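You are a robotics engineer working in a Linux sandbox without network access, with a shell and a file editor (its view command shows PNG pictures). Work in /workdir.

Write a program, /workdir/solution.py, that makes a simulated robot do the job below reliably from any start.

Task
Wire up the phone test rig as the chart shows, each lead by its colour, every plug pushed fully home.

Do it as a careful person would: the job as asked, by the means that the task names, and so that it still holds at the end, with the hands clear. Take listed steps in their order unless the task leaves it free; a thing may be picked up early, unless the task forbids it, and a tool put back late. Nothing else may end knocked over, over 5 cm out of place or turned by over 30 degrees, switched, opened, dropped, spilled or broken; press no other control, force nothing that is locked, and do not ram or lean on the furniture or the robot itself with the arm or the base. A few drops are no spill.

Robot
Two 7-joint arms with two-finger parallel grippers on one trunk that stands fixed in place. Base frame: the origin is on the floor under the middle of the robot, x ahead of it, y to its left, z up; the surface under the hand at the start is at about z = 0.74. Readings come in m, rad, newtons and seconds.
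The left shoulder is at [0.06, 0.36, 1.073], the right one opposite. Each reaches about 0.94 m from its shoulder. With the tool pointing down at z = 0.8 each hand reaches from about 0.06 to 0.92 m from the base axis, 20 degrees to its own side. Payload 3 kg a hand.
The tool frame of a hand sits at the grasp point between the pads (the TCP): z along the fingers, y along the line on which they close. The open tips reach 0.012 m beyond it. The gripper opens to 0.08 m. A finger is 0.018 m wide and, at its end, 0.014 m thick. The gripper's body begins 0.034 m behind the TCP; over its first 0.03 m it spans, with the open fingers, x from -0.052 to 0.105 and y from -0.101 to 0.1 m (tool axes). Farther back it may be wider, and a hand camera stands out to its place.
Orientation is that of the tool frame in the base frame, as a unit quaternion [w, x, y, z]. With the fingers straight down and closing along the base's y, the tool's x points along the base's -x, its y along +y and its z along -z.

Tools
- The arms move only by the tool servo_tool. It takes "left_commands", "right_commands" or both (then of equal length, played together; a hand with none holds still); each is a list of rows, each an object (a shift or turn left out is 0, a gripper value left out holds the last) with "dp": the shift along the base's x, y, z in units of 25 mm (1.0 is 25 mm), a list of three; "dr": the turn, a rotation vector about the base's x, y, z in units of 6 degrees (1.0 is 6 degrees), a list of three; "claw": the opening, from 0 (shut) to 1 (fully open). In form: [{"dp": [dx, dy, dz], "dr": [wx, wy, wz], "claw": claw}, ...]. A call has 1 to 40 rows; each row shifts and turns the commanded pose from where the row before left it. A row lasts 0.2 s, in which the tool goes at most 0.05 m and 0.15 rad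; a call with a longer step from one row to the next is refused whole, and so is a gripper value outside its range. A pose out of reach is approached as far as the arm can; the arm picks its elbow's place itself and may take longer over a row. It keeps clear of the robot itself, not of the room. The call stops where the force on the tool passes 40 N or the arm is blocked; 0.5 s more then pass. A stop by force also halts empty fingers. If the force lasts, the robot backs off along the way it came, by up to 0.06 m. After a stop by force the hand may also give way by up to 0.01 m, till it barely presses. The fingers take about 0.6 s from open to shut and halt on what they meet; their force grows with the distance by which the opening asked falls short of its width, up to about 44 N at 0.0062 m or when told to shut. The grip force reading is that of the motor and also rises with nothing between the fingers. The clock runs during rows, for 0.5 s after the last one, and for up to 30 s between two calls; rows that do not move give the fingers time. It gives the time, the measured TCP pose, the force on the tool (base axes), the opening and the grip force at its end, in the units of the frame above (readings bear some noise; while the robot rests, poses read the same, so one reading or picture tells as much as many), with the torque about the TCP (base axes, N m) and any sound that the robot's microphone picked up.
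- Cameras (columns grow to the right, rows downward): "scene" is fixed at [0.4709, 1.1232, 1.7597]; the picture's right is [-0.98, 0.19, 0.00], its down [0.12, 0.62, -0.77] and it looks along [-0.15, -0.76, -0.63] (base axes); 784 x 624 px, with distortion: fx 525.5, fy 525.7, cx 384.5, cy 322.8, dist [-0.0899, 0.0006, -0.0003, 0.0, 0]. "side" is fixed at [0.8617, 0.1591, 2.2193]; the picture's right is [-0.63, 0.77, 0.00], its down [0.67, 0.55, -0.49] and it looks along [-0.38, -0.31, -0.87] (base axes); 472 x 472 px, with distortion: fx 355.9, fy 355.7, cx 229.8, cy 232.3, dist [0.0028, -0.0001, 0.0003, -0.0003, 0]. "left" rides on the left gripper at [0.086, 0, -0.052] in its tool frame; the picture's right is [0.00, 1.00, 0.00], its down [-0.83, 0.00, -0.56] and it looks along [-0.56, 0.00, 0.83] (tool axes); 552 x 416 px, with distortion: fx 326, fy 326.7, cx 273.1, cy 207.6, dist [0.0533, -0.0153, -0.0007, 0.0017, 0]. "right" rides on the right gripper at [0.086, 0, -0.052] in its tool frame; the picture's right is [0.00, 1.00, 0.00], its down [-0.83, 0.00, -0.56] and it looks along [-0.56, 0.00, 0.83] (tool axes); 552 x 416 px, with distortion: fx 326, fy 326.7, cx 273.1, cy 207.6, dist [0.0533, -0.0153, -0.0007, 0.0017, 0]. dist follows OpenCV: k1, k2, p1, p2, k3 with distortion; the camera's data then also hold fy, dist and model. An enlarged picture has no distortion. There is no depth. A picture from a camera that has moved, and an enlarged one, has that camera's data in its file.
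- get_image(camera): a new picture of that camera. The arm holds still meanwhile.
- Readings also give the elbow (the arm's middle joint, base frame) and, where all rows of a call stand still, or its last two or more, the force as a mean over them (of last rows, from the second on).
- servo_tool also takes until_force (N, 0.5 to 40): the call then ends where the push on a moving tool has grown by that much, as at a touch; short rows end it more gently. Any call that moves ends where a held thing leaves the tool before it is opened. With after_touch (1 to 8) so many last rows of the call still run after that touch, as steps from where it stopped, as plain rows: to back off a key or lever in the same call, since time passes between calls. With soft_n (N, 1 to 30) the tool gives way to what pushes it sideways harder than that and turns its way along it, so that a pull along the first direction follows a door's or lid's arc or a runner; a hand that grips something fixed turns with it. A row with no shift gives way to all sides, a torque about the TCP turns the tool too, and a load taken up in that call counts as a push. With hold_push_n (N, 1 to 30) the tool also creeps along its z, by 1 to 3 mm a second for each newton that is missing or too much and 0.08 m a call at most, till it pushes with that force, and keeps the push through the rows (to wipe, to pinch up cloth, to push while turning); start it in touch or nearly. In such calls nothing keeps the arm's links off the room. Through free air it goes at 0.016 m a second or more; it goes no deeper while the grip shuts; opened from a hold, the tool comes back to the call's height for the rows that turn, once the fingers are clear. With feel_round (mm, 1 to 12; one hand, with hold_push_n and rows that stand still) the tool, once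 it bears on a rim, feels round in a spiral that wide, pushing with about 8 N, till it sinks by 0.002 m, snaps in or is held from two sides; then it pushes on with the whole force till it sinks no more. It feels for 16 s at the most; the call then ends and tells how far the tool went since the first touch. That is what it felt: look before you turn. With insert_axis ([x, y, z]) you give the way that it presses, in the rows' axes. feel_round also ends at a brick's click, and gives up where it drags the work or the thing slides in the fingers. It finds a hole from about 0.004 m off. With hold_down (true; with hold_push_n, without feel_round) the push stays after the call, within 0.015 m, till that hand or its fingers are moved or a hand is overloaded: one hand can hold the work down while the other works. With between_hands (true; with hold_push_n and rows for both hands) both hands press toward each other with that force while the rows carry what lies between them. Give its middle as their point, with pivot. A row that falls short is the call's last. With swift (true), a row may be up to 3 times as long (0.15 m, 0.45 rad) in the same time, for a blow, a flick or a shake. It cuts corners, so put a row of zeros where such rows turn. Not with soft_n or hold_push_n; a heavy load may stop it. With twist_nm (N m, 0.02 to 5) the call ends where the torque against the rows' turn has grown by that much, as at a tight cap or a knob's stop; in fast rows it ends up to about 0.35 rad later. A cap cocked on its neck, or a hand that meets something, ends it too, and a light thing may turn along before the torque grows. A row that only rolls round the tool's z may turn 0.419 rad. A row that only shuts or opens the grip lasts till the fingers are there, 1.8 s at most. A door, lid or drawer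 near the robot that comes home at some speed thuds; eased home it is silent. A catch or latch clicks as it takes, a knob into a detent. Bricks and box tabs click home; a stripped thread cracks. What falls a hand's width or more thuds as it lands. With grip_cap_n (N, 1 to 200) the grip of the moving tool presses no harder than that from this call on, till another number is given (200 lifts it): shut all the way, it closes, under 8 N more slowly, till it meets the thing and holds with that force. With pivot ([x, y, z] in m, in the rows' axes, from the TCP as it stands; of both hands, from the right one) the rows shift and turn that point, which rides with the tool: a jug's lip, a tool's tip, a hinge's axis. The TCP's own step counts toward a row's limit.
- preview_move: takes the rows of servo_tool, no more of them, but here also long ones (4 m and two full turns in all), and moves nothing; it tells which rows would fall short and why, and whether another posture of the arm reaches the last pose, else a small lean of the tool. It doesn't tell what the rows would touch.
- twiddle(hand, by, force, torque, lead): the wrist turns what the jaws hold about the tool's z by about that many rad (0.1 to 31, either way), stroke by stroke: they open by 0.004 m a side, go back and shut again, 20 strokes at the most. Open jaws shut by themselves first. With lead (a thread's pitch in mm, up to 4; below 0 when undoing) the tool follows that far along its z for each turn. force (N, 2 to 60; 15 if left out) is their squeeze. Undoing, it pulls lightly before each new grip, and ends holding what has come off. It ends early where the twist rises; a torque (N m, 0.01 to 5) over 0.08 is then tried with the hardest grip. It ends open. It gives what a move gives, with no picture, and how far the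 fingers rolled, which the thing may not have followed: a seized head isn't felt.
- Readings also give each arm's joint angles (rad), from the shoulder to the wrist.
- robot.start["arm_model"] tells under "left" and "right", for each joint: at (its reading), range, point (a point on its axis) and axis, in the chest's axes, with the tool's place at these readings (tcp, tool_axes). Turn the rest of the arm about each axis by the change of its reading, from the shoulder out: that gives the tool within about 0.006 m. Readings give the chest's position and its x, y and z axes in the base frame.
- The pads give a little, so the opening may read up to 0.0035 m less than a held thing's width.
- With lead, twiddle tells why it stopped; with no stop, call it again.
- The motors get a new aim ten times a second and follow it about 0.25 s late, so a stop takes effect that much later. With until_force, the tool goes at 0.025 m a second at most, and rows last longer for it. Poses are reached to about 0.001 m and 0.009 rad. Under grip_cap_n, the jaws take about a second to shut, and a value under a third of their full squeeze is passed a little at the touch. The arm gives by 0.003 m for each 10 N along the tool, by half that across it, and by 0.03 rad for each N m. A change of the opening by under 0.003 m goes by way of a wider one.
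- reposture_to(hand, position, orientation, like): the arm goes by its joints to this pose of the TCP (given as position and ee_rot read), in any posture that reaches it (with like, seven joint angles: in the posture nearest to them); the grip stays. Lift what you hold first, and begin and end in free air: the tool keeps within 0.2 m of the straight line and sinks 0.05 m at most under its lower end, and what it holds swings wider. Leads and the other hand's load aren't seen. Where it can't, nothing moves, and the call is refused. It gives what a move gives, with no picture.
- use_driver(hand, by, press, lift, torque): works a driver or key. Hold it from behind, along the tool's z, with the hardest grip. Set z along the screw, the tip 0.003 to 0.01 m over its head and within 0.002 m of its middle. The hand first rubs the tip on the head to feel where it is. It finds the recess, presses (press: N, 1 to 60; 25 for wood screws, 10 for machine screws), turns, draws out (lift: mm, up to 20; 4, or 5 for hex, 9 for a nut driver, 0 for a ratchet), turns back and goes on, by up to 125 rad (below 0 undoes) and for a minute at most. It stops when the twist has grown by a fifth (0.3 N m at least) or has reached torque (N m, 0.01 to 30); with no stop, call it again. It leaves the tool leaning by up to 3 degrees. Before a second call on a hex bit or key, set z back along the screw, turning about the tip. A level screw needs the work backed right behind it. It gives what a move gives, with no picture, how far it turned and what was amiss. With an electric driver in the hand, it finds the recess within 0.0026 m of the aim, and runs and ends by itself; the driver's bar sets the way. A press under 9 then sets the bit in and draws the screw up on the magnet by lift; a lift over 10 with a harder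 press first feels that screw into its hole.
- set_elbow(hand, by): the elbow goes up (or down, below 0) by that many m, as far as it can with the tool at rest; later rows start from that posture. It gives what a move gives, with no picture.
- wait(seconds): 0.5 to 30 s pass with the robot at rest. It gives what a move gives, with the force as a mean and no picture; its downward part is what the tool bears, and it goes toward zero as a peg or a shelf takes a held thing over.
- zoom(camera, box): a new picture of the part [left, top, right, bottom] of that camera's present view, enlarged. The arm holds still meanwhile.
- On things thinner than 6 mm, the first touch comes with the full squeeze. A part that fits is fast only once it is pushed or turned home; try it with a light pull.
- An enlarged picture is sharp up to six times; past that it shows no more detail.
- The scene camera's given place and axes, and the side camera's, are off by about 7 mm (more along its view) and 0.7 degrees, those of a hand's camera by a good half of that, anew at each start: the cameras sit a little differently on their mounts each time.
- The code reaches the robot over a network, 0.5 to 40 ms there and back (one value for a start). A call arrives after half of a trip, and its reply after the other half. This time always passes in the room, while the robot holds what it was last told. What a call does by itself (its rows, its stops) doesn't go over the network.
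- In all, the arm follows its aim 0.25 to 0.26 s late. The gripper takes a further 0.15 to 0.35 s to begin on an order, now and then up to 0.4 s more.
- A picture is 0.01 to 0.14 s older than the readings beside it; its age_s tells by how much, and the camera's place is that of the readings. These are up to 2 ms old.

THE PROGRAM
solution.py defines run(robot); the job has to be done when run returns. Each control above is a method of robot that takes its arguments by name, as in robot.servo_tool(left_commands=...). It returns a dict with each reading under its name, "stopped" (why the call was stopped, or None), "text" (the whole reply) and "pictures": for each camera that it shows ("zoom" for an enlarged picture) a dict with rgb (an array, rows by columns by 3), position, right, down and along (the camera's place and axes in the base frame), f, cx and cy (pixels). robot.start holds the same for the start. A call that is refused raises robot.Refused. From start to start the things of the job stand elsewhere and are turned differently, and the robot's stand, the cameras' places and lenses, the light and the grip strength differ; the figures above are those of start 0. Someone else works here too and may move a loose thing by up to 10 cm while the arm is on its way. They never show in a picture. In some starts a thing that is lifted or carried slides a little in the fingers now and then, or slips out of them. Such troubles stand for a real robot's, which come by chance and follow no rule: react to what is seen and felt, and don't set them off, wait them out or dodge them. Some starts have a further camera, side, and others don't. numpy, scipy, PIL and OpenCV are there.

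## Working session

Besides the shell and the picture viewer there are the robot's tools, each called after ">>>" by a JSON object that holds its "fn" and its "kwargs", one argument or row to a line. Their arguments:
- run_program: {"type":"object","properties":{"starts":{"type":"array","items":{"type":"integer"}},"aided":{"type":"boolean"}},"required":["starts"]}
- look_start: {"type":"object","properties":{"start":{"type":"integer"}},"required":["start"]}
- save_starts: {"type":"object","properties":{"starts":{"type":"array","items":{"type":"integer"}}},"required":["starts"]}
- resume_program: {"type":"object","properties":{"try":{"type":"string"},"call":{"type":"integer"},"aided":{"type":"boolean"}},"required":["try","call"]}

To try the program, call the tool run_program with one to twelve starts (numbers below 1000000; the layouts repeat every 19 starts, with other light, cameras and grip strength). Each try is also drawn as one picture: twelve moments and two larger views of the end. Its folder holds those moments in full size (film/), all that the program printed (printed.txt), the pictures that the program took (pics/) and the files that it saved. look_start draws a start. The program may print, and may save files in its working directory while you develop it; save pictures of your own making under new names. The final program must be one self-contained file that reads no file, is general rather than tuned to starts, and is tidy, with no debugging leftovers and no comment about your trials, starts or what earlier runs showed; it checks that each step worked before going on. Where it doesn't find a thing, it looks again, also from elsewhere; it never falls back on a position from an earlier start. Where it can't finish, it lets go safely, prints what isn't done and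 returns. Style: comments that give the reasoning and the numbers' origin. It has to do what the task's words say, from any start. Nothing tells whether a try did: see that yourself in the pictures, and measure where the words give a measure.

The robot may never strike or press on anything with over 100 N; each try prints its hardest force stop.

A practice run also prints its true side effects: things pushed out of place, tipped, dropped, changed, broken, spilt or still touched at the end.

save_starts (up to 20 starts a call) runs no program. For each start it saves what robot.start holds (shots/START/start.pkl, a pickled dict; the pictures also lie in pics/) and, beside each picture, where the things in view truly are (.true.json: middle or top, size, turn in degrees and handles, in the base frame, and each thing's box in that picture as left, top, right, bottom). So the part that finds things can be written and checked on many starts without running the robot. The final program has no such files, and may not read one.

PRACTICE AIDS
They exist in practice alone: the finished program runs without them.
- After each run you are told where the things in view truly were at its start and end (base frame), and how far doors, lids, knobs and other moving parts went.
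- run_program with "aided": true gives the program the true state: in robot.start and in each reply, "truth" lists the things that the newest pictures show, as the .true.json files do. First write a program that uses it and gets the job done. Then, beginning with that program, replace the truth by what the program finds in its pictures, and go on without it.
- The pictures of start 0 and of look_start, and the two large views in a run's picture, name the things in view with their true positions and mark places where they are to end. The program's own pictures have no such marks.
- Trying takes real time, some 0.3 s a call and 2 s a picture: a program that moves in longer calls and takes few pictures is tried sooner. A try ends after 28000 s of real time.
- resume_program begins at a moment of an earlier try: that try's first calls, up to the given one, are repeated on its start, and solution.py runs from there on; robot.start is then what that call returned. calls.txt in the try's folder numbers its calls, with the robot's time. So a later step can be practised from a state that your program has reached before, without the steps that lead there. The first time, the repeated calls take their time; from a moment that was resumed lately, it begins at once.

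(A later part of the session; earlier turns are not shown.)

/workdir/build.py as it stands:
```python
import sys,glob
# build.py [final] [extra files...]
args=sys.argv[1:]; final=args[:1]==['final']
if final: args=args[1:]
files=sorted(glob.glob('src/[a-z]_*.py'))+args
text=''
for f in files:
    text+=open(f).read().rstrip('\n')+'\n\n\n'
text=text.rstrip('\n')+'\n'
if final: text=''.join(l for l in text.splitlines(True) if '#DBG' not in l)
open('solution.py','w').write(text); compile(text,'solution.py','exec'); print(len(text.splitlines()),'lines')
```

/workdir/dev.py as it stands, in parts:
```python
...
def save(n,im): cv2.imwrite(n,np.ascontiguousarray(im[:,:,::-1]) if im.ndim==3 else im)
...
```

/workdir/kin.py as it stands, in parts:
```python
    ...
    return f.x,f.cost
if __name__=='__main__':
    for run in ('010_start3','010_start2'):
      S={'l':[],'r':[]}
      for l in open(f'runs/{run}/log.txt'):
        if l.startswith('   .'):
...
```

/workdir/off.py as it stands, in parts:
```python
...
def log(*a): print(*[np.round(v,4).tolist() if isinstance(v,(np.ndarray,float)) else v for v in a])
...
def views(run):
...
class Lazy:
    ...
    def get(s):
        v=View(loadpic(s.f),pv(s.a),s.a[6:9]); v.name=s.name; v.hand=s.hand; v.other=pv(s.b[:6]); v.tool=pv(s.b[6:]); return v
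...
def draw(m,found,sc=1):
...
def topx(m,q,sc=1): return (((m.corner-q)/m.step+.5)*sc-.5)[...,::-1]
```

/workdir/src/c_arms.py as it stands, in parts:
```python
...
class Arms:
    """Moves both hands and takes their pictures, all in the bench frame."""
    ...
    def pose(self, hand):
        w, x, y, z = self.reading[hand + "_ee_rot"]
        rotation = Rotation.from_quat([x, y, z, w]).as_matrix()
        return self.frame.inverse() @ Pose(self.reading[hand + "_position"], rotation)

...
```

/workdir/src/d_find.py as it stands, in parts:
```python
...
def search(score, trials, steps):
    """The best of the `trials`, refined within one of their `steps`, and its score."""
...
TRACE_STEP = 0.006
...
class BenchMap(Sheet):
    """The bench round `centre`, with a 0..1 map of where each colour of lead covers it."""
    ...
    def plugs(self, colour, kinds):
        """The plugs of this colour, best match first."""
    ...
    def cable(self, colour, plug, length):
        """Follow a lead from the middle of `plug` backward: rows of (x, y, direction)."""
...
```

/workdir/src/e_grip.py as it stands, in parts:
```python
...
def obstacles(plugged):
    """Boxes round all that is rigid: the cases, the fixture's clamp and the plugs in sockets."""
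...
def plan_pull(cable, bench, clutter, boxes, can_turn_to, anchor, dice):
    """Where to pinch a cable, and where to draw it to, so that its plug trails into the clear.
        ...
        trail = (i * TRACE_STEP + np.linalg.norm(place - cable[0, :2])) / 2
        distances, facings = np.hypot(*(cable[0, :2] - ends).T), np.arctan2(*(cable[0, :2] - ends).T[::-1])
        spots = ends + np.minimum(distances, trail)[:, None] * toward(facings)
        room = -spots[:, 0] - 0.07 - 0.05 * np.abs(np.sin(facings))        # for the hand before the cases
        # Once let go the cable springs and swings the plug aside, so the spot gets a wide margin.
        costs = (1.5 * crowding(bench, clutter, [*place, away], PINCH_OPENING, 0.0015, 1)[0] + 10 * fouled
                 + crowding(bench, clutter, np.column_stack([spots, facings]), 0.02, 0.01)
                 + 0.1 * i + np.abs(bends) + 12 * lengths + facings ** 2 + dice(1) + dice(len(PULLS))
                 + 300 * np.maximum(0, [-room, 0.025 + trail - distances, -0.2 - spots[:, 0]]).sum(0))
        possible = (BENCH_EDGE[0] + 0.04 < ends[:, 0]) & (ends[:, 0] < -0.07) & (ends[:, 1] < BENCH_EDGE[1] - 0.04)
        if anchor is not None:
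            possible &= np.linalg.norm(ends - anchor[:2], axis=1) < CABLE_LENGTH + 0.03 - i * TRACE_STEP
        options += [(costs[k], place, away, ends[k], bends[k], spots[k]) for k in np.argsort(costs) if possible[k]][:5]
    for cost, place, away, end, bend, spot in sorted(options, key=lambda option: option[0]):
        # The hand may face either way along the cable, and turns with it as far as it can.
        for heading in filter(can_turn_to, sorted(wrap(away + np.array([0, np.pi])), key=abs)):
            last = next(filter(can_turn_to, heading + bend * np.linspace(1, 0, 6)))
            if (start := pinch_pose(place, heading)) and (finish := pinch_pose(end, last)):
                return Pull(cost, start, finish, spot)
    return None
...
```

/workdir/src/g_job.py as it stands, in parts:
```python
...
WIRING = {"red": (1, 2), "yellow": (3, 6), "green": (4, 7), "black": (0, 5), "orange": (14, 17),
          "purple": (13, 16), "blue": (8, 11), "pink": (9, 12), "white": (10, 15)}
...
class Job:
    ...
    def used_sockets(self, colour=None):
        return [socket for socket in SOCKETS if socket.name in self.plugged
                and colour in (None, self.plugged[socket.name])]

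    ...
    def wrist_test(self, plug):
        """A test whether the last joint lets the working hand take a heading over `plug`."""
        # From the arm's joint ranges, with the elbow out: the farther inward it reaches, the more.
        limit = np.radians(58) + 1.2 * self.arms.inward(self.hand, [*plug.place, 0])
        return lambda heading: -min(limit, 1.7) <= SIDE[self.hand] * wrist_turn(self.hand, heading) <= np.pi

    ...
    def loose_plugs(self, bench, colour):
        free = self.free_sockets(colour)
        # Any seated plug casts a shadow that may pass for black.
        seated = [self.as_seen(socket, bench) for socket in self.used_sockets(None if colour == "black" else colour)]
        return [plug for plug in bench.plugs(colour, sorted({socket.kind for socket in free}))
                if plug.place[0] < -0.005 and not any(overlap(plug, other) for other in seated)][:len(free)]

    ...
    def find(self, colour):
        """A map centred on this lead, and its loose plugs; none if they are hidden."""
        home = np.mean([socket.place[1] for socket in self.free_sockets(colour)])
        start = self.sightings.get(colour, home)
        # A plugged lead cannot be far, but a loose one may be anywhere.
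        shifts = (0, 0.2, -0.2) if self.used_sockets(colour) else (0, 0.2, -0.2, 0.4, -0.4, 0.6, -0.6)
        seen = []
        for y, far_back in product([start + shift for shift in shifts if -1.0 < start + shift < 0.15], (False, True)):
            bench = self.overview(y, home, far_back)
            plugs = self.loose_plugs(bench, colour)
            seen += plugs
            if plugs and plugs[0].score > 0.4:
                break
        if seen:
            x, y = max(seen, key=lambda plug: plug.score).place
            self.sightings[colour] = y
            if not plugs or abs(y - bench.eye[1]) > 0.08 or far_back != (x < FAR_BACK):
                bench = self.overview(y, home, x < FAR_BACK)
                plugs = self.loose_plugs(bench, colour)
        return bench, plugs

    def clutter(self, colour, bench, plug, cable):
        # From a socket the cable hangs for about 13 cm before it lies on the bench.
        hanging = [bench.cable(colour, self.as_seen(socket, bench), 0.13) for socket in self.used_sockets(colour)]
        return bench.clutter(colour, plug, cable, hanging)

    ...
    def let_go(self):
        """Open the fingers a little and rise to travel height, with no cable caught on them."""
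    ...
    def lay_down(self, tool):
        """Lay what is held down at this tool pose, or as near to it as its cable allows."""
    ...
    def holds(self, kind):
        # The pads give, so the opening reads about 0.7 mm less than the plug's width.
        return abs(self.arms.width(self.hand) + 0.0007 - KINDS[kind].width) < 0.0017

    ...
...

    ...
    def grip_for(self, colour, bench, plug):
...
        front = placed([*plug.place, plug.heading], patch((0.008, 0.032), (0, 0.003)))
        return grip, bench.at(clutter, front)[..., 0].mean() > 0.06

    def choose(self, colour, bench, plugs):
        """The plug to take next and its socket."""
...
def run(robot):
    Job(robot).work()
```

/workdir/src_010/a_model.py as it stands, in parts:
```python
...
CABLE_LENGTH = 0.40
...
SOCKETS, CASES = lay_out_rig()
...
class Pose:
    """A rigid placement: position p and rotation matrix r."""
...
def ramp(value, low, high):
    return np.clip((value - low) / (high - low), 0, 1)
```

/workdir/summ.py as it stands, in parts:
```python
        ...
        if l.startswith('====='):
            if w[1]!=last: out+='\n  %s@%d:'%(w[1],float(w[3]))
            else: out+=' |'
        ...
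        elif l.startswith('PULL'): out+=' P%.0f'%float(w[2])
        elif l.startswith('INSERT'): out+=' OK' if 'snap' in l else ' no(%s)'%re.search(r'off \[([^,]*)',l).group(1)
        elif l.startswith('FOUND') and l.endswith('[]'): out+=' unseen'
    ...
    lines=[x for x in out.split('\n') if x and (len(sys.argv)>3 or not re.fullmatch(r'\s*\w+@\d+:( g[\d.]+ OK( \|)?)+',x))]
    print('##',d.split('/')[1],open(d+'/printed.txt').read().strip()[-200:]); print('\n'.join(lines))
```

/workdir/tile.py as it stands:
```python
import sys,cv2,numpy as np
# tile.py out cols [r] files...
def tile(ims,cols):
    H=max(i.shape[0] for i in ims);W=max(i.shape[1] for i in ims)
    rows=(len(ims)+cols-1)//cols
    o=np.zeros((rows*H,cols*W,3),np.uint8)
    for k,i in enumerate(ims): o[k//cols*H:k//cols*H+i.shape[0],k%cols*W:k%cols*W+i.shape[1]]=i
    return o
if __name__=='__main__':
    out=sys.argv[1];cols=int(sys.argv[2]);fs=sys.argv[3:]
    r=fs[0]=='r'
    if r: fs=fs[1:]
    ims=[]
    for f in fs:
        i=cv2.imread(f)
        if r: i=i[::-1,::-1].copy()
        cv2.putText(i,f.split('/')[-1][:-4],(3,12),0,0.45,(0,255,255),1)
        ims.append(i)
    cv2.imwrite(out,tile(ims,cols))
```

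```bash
            pass        # then it is laid down here
        self.feel_to(self.at_height(tool.p[2] + 0.003))

    # ----- pulling a plug into the clear -----

    def pull_clear(self, colour, bench, plug, cable):
        """Draw a plug out from under other leads, or away from the cases, by its cable."""
        used = self.used_sockets(colour)
        spread = self.tries[colour] - 1         # the longer it takes, the more ways are tried
        pull = plan_pull(cable, bench, self.clutter(colour, bench, plug, cable), obstacles(self.used_sockets()),
                         self.wrist_test(plug), used[0].place if used else None, lambda n: spread * self.dice.random(n))
        if pull is None:
            raise Trouble(f"the {colour} cable cannot be reached")
        log('PULL', colour, pull.cost, pull.start.p, np.degrees(wrap(pull.start.heading)), pull.end.p, np.degrees(wrap(pull.end.heading)), 'spot', *pull.spot)  #DBG
        # The cable's middle is only 2 mm up, so the fingers go down till they touch the bench.
        # Shut to half its thickness they hold it well and do not wedge on it.
        self.grip_at(pull.start.shifted(-0.002 * Z), PINCH_OPENING, shut=0.0012, pace=0.002)
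        log('PINCH', self.arms.width(self.hand), self.arms.pose(self.hand).p[2] - pull.start.p[2])  #DBG
        if self.arms.width(self.hand) < 0.002:
            raise Trouble(f"the fingers missed the {colour} cable")
        self.stuck.discard(colour)
        self.sightings[colour] = pull.spot[1]
        try:
            self.carry(pull.start.shifted(0.01 * Z), pull.end.shifted(0.01 * Z))
        finally:
            self.feel_to(self.at_height(pull.end.p[2] + 0.003))
        self.let_go()

    def dig_out(self, colour):
        """Follow a lead from its plugged end to where it disappears, and pull on that end."""
        if not self.used_sockets(colour):
            raise Trouble(f"no {colour} plug was seen")
        socket = self.used_sockets(colour)[0]
        y = socket.place[1]
        for _ in range(2):      # the second look is from between the two ends
            bench = self.overview(y, socket.place[1])
            cable = bench.cable(colour, self.as_seen(socket, bench), CABLE_LENGTH + 0.05)[::-1] + (0, 0, np.pi)
            y = (socket.place[1] + cable[0, 1]) / 2
        self.pull_clear(colour, bench, Plug(cable[0, :2], cable[0, 2] + np.pi, socket.kind, 0), cable)

    # ----- plugging in -----

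    def holds(self, kind):
        # The pads give, so the opening reads about 0.7 mm less than the plug's width.
        return abs(self.arms.width(self.hand) + 0.0007 - KINDS[kind].width) < 0.0017

    def insertion_pose(self, socket, held):
        """The tool with its plug home, or None; if the hand needs the room, the plug may slope a little."""
        home = Pose(socket.place + self.drift[self.hand] * (0, 1, 1))
        boxes = obstacles([other for other in self.used_sockets() if other is not socket])
        for slope in np.radians([0, -3, 3, -6, 6]):
            tool = home @ Pose(r=turned(slope * Y)) @ Pose(-BODY_LENGTH / 2 * X) @ held.inverse()
            if tool.r[0, 2] < np.sin(np.radians(42)) and clearance(tool, KINDS[socket.kind].width, boxes) > 0.0005:
                return tool
        return None

    def push_home(self, socket, held, force, feel):
        """Push till the plug sinks no more. Returns whether it snapped in, and how far it is off."""
        arms = self.arms
        heard = len(arms.sounds)
        arms.servo({self.hand: [{}] * 3}, hold_push_n=force, feel_round=feel, insert_axis=list(arms.frame.r[:, 0]))
        off = (arms.pose(self.hand) @ held).apply(BODY_LENGTH / 2 * X) - socket.place
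        log('INSERT', socket.name, self.hand, force, 'off', (off * 1e3).round(1), 'drift', (self.drift[self.hand] * 1e3).round(1), arms.sounds[heard:], arms.reading['time'])  #DBG
        return "snap" in arms.sounds[heard:], off

    def seat(self, colour, socket, held):
        """Measure the plug in the fingers, feel it into its socket and push it home."""
        arms, hand = self.arms, self.hand
        for _ in range(3):
            self.carry(Pose([SHOW_X, socket.place[1], SHOW_Z]) @ held.inverse())
            arms.tag = 'side %s %s %s' % (colour, socket.kind, ' '.join('%.5f' % v for v in np.r_[held.p, Rotation.from_matrix(held.r).as_rotvec()]))  #DBG
            view = arms.look(OTHER[hand], (arms.pose(hand) @ held).p, 3)
            old = held  #DBG
            held, quality = measure_hold(view, arms.pose(hand), held, socket.kind, colour)
            log('HOLD', quality, ((old.inverse() @ held).p * 1e3).round(1), np.degrees(old.turn_to(held)[1]), arms.width(hand))  #DBG
            home = self.insertion_pose(socket, held)
            if quality < 0.1 or not self.holds(socket.kind) or home is None:
                raise Trouble(f"the {colour} plug sits badly in the fingers")
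            before = home.shifted(-(KINDS[socket.kind].tip + 0.003) * X)
            if self.feel_to(before.shifted(-0.008 * X), before):
                raise Trouble(f"the {colour} plug caught before {socket.name}")
            arms.settle(hand, before)
            # The catch takes about 10 N; a plug that went in a little askew needs more.
            snapped, off = self.push_home(socket, held, 18, 4)
            if not snapped and off[0] > 0.002 - KINDS[socket.kind].tip:
                snapped, off = self.push_home(socket, held, 28, 1)
            if snapped:
                self.drift[hand] += 0.4 * np.clip(off - self.drift[hand], -0.002, 0.002)
                self.plugged[socket.name] = colour
                return
            arms.move({hand: [arms.pose(hand).shifted(-0.025 * X)]}, 0.005)
        raise Trouble(f"the {colour} plug did not snap into {socket.name}")

    def before_socket(self, socket, held):
        """The tool pose that lays the held plug on the bench, facing its socket."""
        return lying(Plug((-0.12, socket.place[1]), 0, socket.kind, 1)) @ held.inverse()

    def plug_in(self, colour, plug, socket, grip, covered):
        """Take `plug` to `socket`; `covered` says that a cable lies over its front."""
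        arms = self.arms
        self.stuck.add(colour)
        self.grip_at(grip.tool, grip.opening)
        # The width in the fingers tells the two ends of a USB lead apart better than the picture.
        fitting = [s for s in [socket] + self.free_sockets(colour) if self.holds(s.kind)]
        if not fitting:
            raise Trouble(f"the fingers closed to {arms.width(self.hand):.4f} m on the {colour} plug")
        socket, tool = fitting[0], arms.pose(self.hand)
        held = tool.inverse() @ lying(plug._replace(heading=grip.facing, kind=socket.kind))
        held.p[1] = 0
        rest = tool.shifted([*(-(0.032 if covered else 0.008) * toward(plug.heading)), 0])
        # On a long way the lead is lifted higher, so that it does not sweep the others along.
        height = np.interp(abs(socket.place[1] - plug.place[1]) + 0.05 * abs(wrap(grip.facing)), (0.05, 0.15), (0.07, 0.10))
        try:
            self.carry(rest.shifted(0.006 * Z), rest.shifted(height * Z),
                       Pose([SHOW_X, socket.place[1], height]) @ held.inverse())
            rest = self.before_socket(socket, held)
            if self.insertion_pose(socket, held):
                self.seat(colour, socket, held)
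                self.tries[colour] = 0
            else:       # this grip has no room at a tall case, but now the plug can be taken afresh
                self.lay_down(rest)
                self.sightings[colour] = socket.place[1]
            self.stuck.discard(colour)
        except Trouble:
            if arms.width(self.hand) > 0.0015:
                self.lay_down(rest)
            else:
                self.stuck.discard(colour)
            self.sightings[colour] = arms.pose(self.hand).p[1]
            raise
        self.let_go()

    # ----- choosing what to do -----

    def grip_for(self, colour, bench, plug):
        clutter = self.clutter(colour, bench, plug, bench.cable(colour, plug, 0.05))
        grip = plan_grip(plug, bench, clutter, obstacles(self.used_sockets()), self.wrist_test(plug))
        front = placed([*plug.place, plug.heading], patch((0.008, 0.032), (0, 0.003)))
        return grip, bench.at(clutter, front)[..., 0].mean() > 0.06

    def choose(self, colour, bench, plugs):
        """The plug to take next and its socket."""
        options = []
        for plug in plugs:
            grip, _ = self.grip_for(colour, bench, plug)
            for socket in (socket for socket in self.free_sockets(colour) if socket.kind == plug.kind):
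                # A short way leaves the second plug where it is, unless the cable then hangs over it.
                cable = np.linspace((-0.05, socket.place[1]), plug.place - 0.15 * toward(plug.heading), 30)
                options.append((min(grip.cost if grip else 15, 15) + 30 * abs(plug.place[1] - socket.place[1])
                                + sum(4 * covers(cable, other) for other in plugs if other is not plug)
                                - 8 * plug.score + (self.tries[colour] - 1) * self.dice.random(), plug, socket))
        return min(options, key=lambda option: option[0])[1:]

    def advance(self, colour):
        """Take one step with this lead: plug one end in, or else move it to where it can be gripped."""
        bench, plugs = self.find(colour)
        log('FOUND', colour, [(round(p.score, 2), p.place.round(3).tolist(), round(np.degrees(p.heading)), p.kind) for p in plugs])  #DBG
        if not plugs:
            return self.dig_out(colour)
        plug, socket = self.choose(colour, bench, plugs)
        if others := [other.place[1] for other in plugs if other is not plug]:
            self.sightings[colour] = others[0]
        close = self.close_map(plug.place)
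        same = [other for other in close.plugs(colour, [plug.kind]) if np.linalg.norm(other.place - plug.place) < 0.02]
        if same:
            plug = same[0]
            grip, covered = self.grip_for(colour, close, plug)
            log('CLOSE', colour, plug.score, plug.place, np.degrees(plug.heading), socket.name, 'grip', grip and (round(float(grip.cost), 1), round(float(grip.opening), 4), round(np.degrees(grip.tool.heading)), round(np.degrees(np.arccos(-grip.tool.r[2, 2])))), covered)  #DBG
            # Now and then a stuck plug is simply gripped again, in case its cable is no help.
            if grip and grip.cost < 4 + self.tries[colour] and (colour not in self.stuck or self.tries[colour] % 4 == 3):
                return self.plug_in(colour, plug, socket, grip, covered)
        elif self.tries[colour] % 2:
            raise Trouble(f"the {colour} plug was not there on a closer look")
        return self.pull_clear(colour, bench, plug, bench.cable(colour, plug, 0.31))

    def wire(self, queue):
        """Plug these leads in, in this order as far as they allow it."""
        while queue := [colour for colour in queue if self.free_sockets(colour) and self.tries[colour] < PATIENCE]:
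            if self.arms.reading['time'] > 1500: break  #DBG
            colour = queue[0]
            self.tries[colour] += 1
            log('=====', colour, self.tries[colour], self.arms.reading['time'])  #DBG
            try:
                self.advance(colour)
            except Trouble as trouble:
                log('TROUBLE', trouble)  #DBG
                self.let_go()
            if self.tries[colour] % 4 == 0 and self.tries[colour]:
                queue.append(queue.pop(0))      # the others may make way for it

    # ----- checking -----

    def press(self, socket, afresh):
        """Grip a seated plug and push it home once more; if `afresh`, draw it out and seat it anew."""
        arms, colour = self.arms, self.plugged[socket.name]
        log('=====', 'redo' if afresh else 'press', socket.name.replace(' ', '_'), arms.reading['time'])  #DBG
        self.hand = self.hand_for(socket.place[1])
        held = grip_pose((-0.002, 0), 0, np.radians(20)).inverse() @ lying(Plug((0, 0), 0, socket.kind, 1))
        try:
            self.grip_at(self.insertion_pose(socket, held).shifted(-0.002 * X), KINDS[socket.kind].width + 0.011)
            if not self.holds(socket.kind):
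                if arms.width(self.hand) < 0.006:
                    del self.plugged[socket.name]
                raise Trouble(f"the fingers closed to {arms.width(self.hand):.4f} m at {socket.name}")
            if afresh:
                del self.plugged[socket.name]
                arms.move({self.hand: [arms.pose(self.hand).shifted(-0.025 * X)]}, 0.005)
                self.seat(colour, socket, held)
            else:
                self.push_home(socket, held, 18, 1)
        except Trouble as trouble:
            log('TROUBLE', trouble)  #DBG
            if socket.name not in self.plugged:
                self.sightings[colour] = socket.place[1]
                self.lay_down(self.before_socket(socket, held))
        self.let_go()

    def inspect(self):
        """Look at the plugs from above, three sockets at a time. Returns those that are not home."""
        faulty = []
        for first in range(0, len(SOCKETS), 3):
            middle = np.mean([SOCKETS[first + i].place[1] for i in (0, 2)])
            self.hand = self.hand_for(middle)
            panel = self.close_map((-0.028, middle), 0.075, SOCKET_Z)
            for socket in (socket for socket in SOCKETS[first:first + 3] if socket.name in self.plugged):
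                home = np.array([-BODY_LENGTH / 2, socket.place[1], 0])
                fit, quality = search(panel.outline_scorer(socket.kind, self.plugged[socket.name]),
                                      trials_round(home - 0.008 * X, (0.012, 0.003, 0.18), (25, 7, 7)), (0.001, 0.001, 0.03))
                log('CHECK', socket.name, self.plugged[socket.name], round(quality, 2), ((fit - home) * (1e3, 1e3, 57.3)).round(1))  #DBG
                # The camera places a seated plug to about 1 mm and 2 degrees; a loose one sags and skews.
                if quality < 0.08 or (np.abs(fit - home) > (0.003, 0.0028, 0.08)).any():
                    faulty.append(socket)
        return faulty

    def work(self):
        self.arms.find_rig()
        self.arms.move({"right": [looking_at(np.array([0.25, -0.5, 0.15]), 0.45, *np.radians([0, 25, 8]))]})  #DBG
        self.arms.tag = 'chart'  #DBG
        self.arms.look("right")  #DBG
        self.arms.look("right", np.array([0.27, -0.5, 0.18]), 1.8)  #DBG
        self.wire(self.survey())
        self.inspect()  #DBG
        for socket in self.used_sockets():
            self.press(socket, False)
        for _ in range(3):
            self.wire(list(self.wiring))
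            faulty = self.inspect()
            if not faulty:
                break
            for socket in faulty:
                self.press(socket, True)
        for y in (-0.7, -0.4, -0.1):  #DBG
            self.overview(y, y)  #DBG
        print(len(self.plugged), "plugged; faulty", [socket.name for socket in faulty])


def run(robot):
    Job(robot).work()
E
python3 build.py && python3 -m pyflakes solution.py 2>&1 | head; cat t10.py
```

```text
1398 lines
python3.13: No module named pyflakes
from off import *
import time
ims=[];t0=time.time()
for spec in sys.argv[1:]:
  run,idx,c,*n=spec.split(':')
  vs=[l for l in views(run) if l.tag.startswith('over') or l.tag=='']
  l=[l for l in vs if (l.name if run.startswith("008") else l.l.split()[1]).startswith(idx)][0]
  v=l.get()
  m=BenchMap(v,v.tool,0.08,(-0.15,v.pose.p[1]),0.22,0.001)
  f=[p for p in m.plugs(c,KIND_OF[c]) if p.place[0]<-0.02 or abs(p.heading)>.3][:2]
  im=draw(m,f)
  for p in f[:1] if not n else [f[int(n[0])]]:
    cab=m.cable(c,p,0.42); cl=m.clutter(c,p,cab[:30])
    for q in topx(m,cab[:,:2]): cv2.circle(im,tuple(int(x) for x in q),1,(255,255,255),-1)
    H=(-0.8,1.7) if l.hand=='left' else (-1.7,0.8)
    g=plan_grip(p,m,cl,obstacles([]),H)
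    pl=plan_pull(cab,m,cl,obstacles([]),H,None,lambda:0)
    if pl:
        a,b=[tuple(int(x) for x in topx(m,t.p[:2])) for t in pl[1:]]
        cv2.arrowedLine(im,a,b,(255,0,255),1)
    cv2.putText(im,'%s %s %s grip %s pull %s'%(run,v.name[:3],c,g and round(g.cost,1),pl and round(pl.cost,1)),(2,320),0,.4,(255,255,0),1)
  ims.append(im)
print((time.time()-t0)/len(ims))
save('v/a.png',tile(ims,4))
```

```bash
cd /workdir && python3 - <<'E'
p='src/g_job.py'; s=open(p).read()
s=s.replace('''            if plugs and plugs[0].score > 0.4:
                break''','''            # A poor match is taken at first; if that leads nowhere, a better one is looked for.
            if plugs and plugs[0].score > (0.3 if self.tries[colour] < 3 else 0.5):
                break''')
s=s.replace('''                self.sightings[colour] = socket.place[1]
                self.lay_down(self.before_socket(socket, held))
        self.let_go()''','''                self.sightings[colour] = socket.place[1]
                if self.holds(socket.kind):
                    self.lay_down(self.before_socket(socket, held))
        self.let_go()''')
open(p,'w').write(s)
E
cat > t10.py <<'E'
from off import *
import time,types
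# t10.py run_start:t ... : re-plan the attempt that began at or after t on its last overview
def state(run,t):
    L=open(f'runs/{run}/log.txt').read().splitlines(); V=views(run); idx=[i for i,l in enumerate(L) if l.startswith('VIEW')]
    i0=[i for i,l in enumerate(L) if l.startswith('=====') and float(l.split()[3])>=t][0]
    i1=([i for i,l in enumerate(L) if l.startswith('=====') and i>i0]+[len(L)])[0]
    job=Job.__new__(Job); job.wiring={c:[SOCKETS[i] for i in p] for c,p in WIRING.items()}; job.plugged={}
    owner={s.name:c for c,ss in job.wiring.items() for s in ss}
    for l in L[:i0]:
        if l.startswith('INSERT') and 'snap' in l: n=' '.join(l.split()[1:3]); job.plugged[n]=owner[n]
    job.arms=Arms.__new__(Arms); job.arms.frame=Pose(json.loads(re.findall(r'\[.*?\]',[l for l in L if l.startswith('FRAME')][0])[0]))
    c=L[i0].split()[1]; job.tries=Counter({c:1}); job.dice=np.random.default_rng(0)
    l=[v for i,v in zip(idx,V) if i0<i<i1 and v.tag=='over'][-1]; job.hand=l.hand
    v=l.get(); return job,c,BenchMap(v,v.tool,0.08,(-0.15,v.pose.p[1]),0.22,0.001)
if __name__=='__main__':
  ims=[];t0=time.time()
  for spec in sys.argv[1:]:
    run,*ts=spec.split(':')
    for t in ts:
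      job,c,m=state(run,float(t)); f=job.loose_plugs(m,c); im=draw(m,f); g=pl=None
      if f:
        p,s=job.choose(c,m,f); cab=m.cable(c,p,0.31); g,_=job.grip_for(c,m,p); u=job.used_sockets(c)
        for q in topx(m,cab[:,:2]): cv2.circle(im,tuple(int(x) for x in q),1,(255,255,255),-1)
        pl=plan_pull(cab,m,job.clutter(c,m,p,cab),obstacles(job.used_sockets()),job.wrist_test(p),u[0].place if u else None,lambda n:np.zeros(n))
        if pl:
            a,b,d=[tuple(int(x) for x in topx(m,q[:2])) for q in (pl.start.p,pl.end.p,pl.spot)]
            cv2.arrowedLine(im,a,b,(255,0,255),1); cv2.circle(im,d,5,(255,0,255),1)
        cv2.circle(im,tuple(int(x) for x in topx(m,s.place[:2]-(0.005,0))),4,(0,255,0),2)
      cv2.putText(im,'%s %s %s grip %s pull %s'%(run[4:],t,c,g and (round(float(g.cost),1),round(np.degrees(g.tool.heading))),pl and round(pl.cost,1)),(2,320),0,.4,(255,255,0),1)
      ims.append(im[:,20:420])
  print((time.time()-t0)/len(ims))
  save('v/a.png',tile(ims,4))
E
rm -f v/a.png; python3 t10.py 010_start2:345 010_start9:767:1020:1070:350 010_start3:1200 010_start6:745:770:80 010_start1:771:941 010_start10:350
```

```text
4.0135049025217695
```

View /workdir/v/a.png

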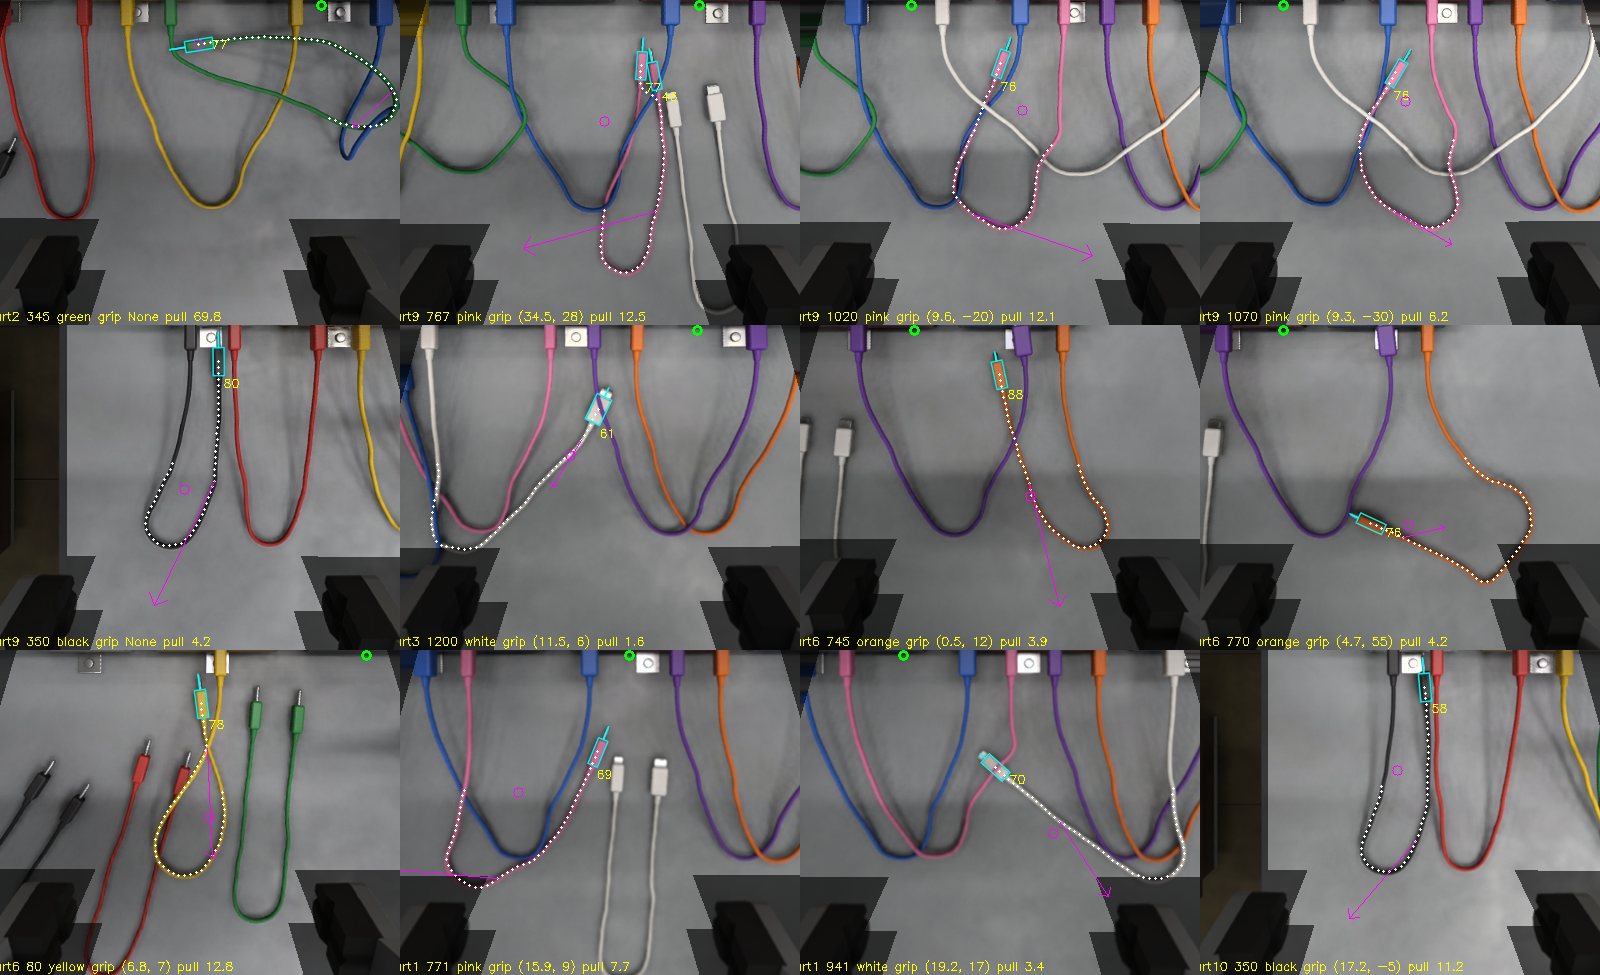

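```bash
cd /workdir && python3 - <<'E'
p='src/e_grip.py'; s=open(p).read()
s=s.replace("+ 300 * np.maximum(0, [-room, 0.025 + trail - distances, -0.2 - spots[:, 0]]).sum(0))","+ 300 * np.maximum(0, [-room, -0.2 - spots[:, 0]]).sum(0) + 6 * ramp(trail - distances, -0.025, 0))")
s=s.replace("< CABLE_LENGTH + 0.03 - i * TRACE_STEP","< CABLE_LENGTH + 0.045 - i * TRACE_STEP")
open(p,'w').write(s)
E
rm -f v/a.png; python3 - <<'E'
import os; os.chdir('/workdir')
import sys; sys.path.insert(0,'.')
from t10 import *
job,c,m=state('010_start2',345); f=job.loose_plugs(m,c); p=f[0]; cab=m.cable(c,p,0.31); u=job.used_sockets(c)
t=time.time(); pl=plan_pull(cab,m,job.clutter(c,m,p,cab),obstacles(job.used_sockets()),job.wrist_test(p),u[0].place,lambda n:np.zeros(n))
print(time.time()-t,p.place,pl.cost,pl.start.p,pl.end.p,np.degrees([pl.start.heading,pl.end.heading]))
E
python3 - <<'E'
s=open('/workdir/summ.py').read()
s=s.replace("""            if w[1]!=last: out+=""","""            if w[1] in ('press','redo'):
                out+=('\\n  %s@%d:'%(w[1],float(w[3])) if w[1]!=last else '')+' ~'+w[2]
            elif w[1]!=last: out+=""")
s=s.replace("""        elif l.startswith('INSERT'): out+=""","""        elif l.startswith('CHECK'):
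            v=[float(x) for x in re.search(r'\\[(.*)\\]',l).group(1).split(',')]
            if float(w[4])<.1 or abs(v[0])>2.5 or abs(v[1])>2.3 or abs(v[2])>3.8: out+='\\n  '+l; last=None
        elif l.startswith('ELBOW') and float(w[-1])>20: out+=' E'
        elif l.startswith('INSERT') and last=='press': out+=' SNAP!' if 'snap' in l else ' ok' if abs(float(re.search(r'off \\[([^,]*)',l).group(1))+2)<1.8 else ' (%s)'%re.search(r'off \\[([^,]*)',l).group(1)
        elif l.startswith('INSERT'): out+=""")
s=s.replace("    lines=[","    out=re.sub(r' ~\\S+ ok(?= ~|\\n|$)','',out)\n    lines=[")
s=s.replace("( g[\\d.]+ OK( \\|)?)+","(( E)* g[\\d.]+ OK( \\|)?)+")
s=s.replace("[-200:]);","[-200:],'E%d'%out.count(' E'));")
open('/workdir/summ.py','w').write(s)
E
python3 build.py
```

```text
3.2862534523010254 [-0.04450231 -0.21218324] 58.03253722241828 [-0.09075457 -0.40706182  0.01492048] [-0.18520967 -0.30714672  0.013     ] [ 34.66562847 -45.33437153]
1400 lines
```

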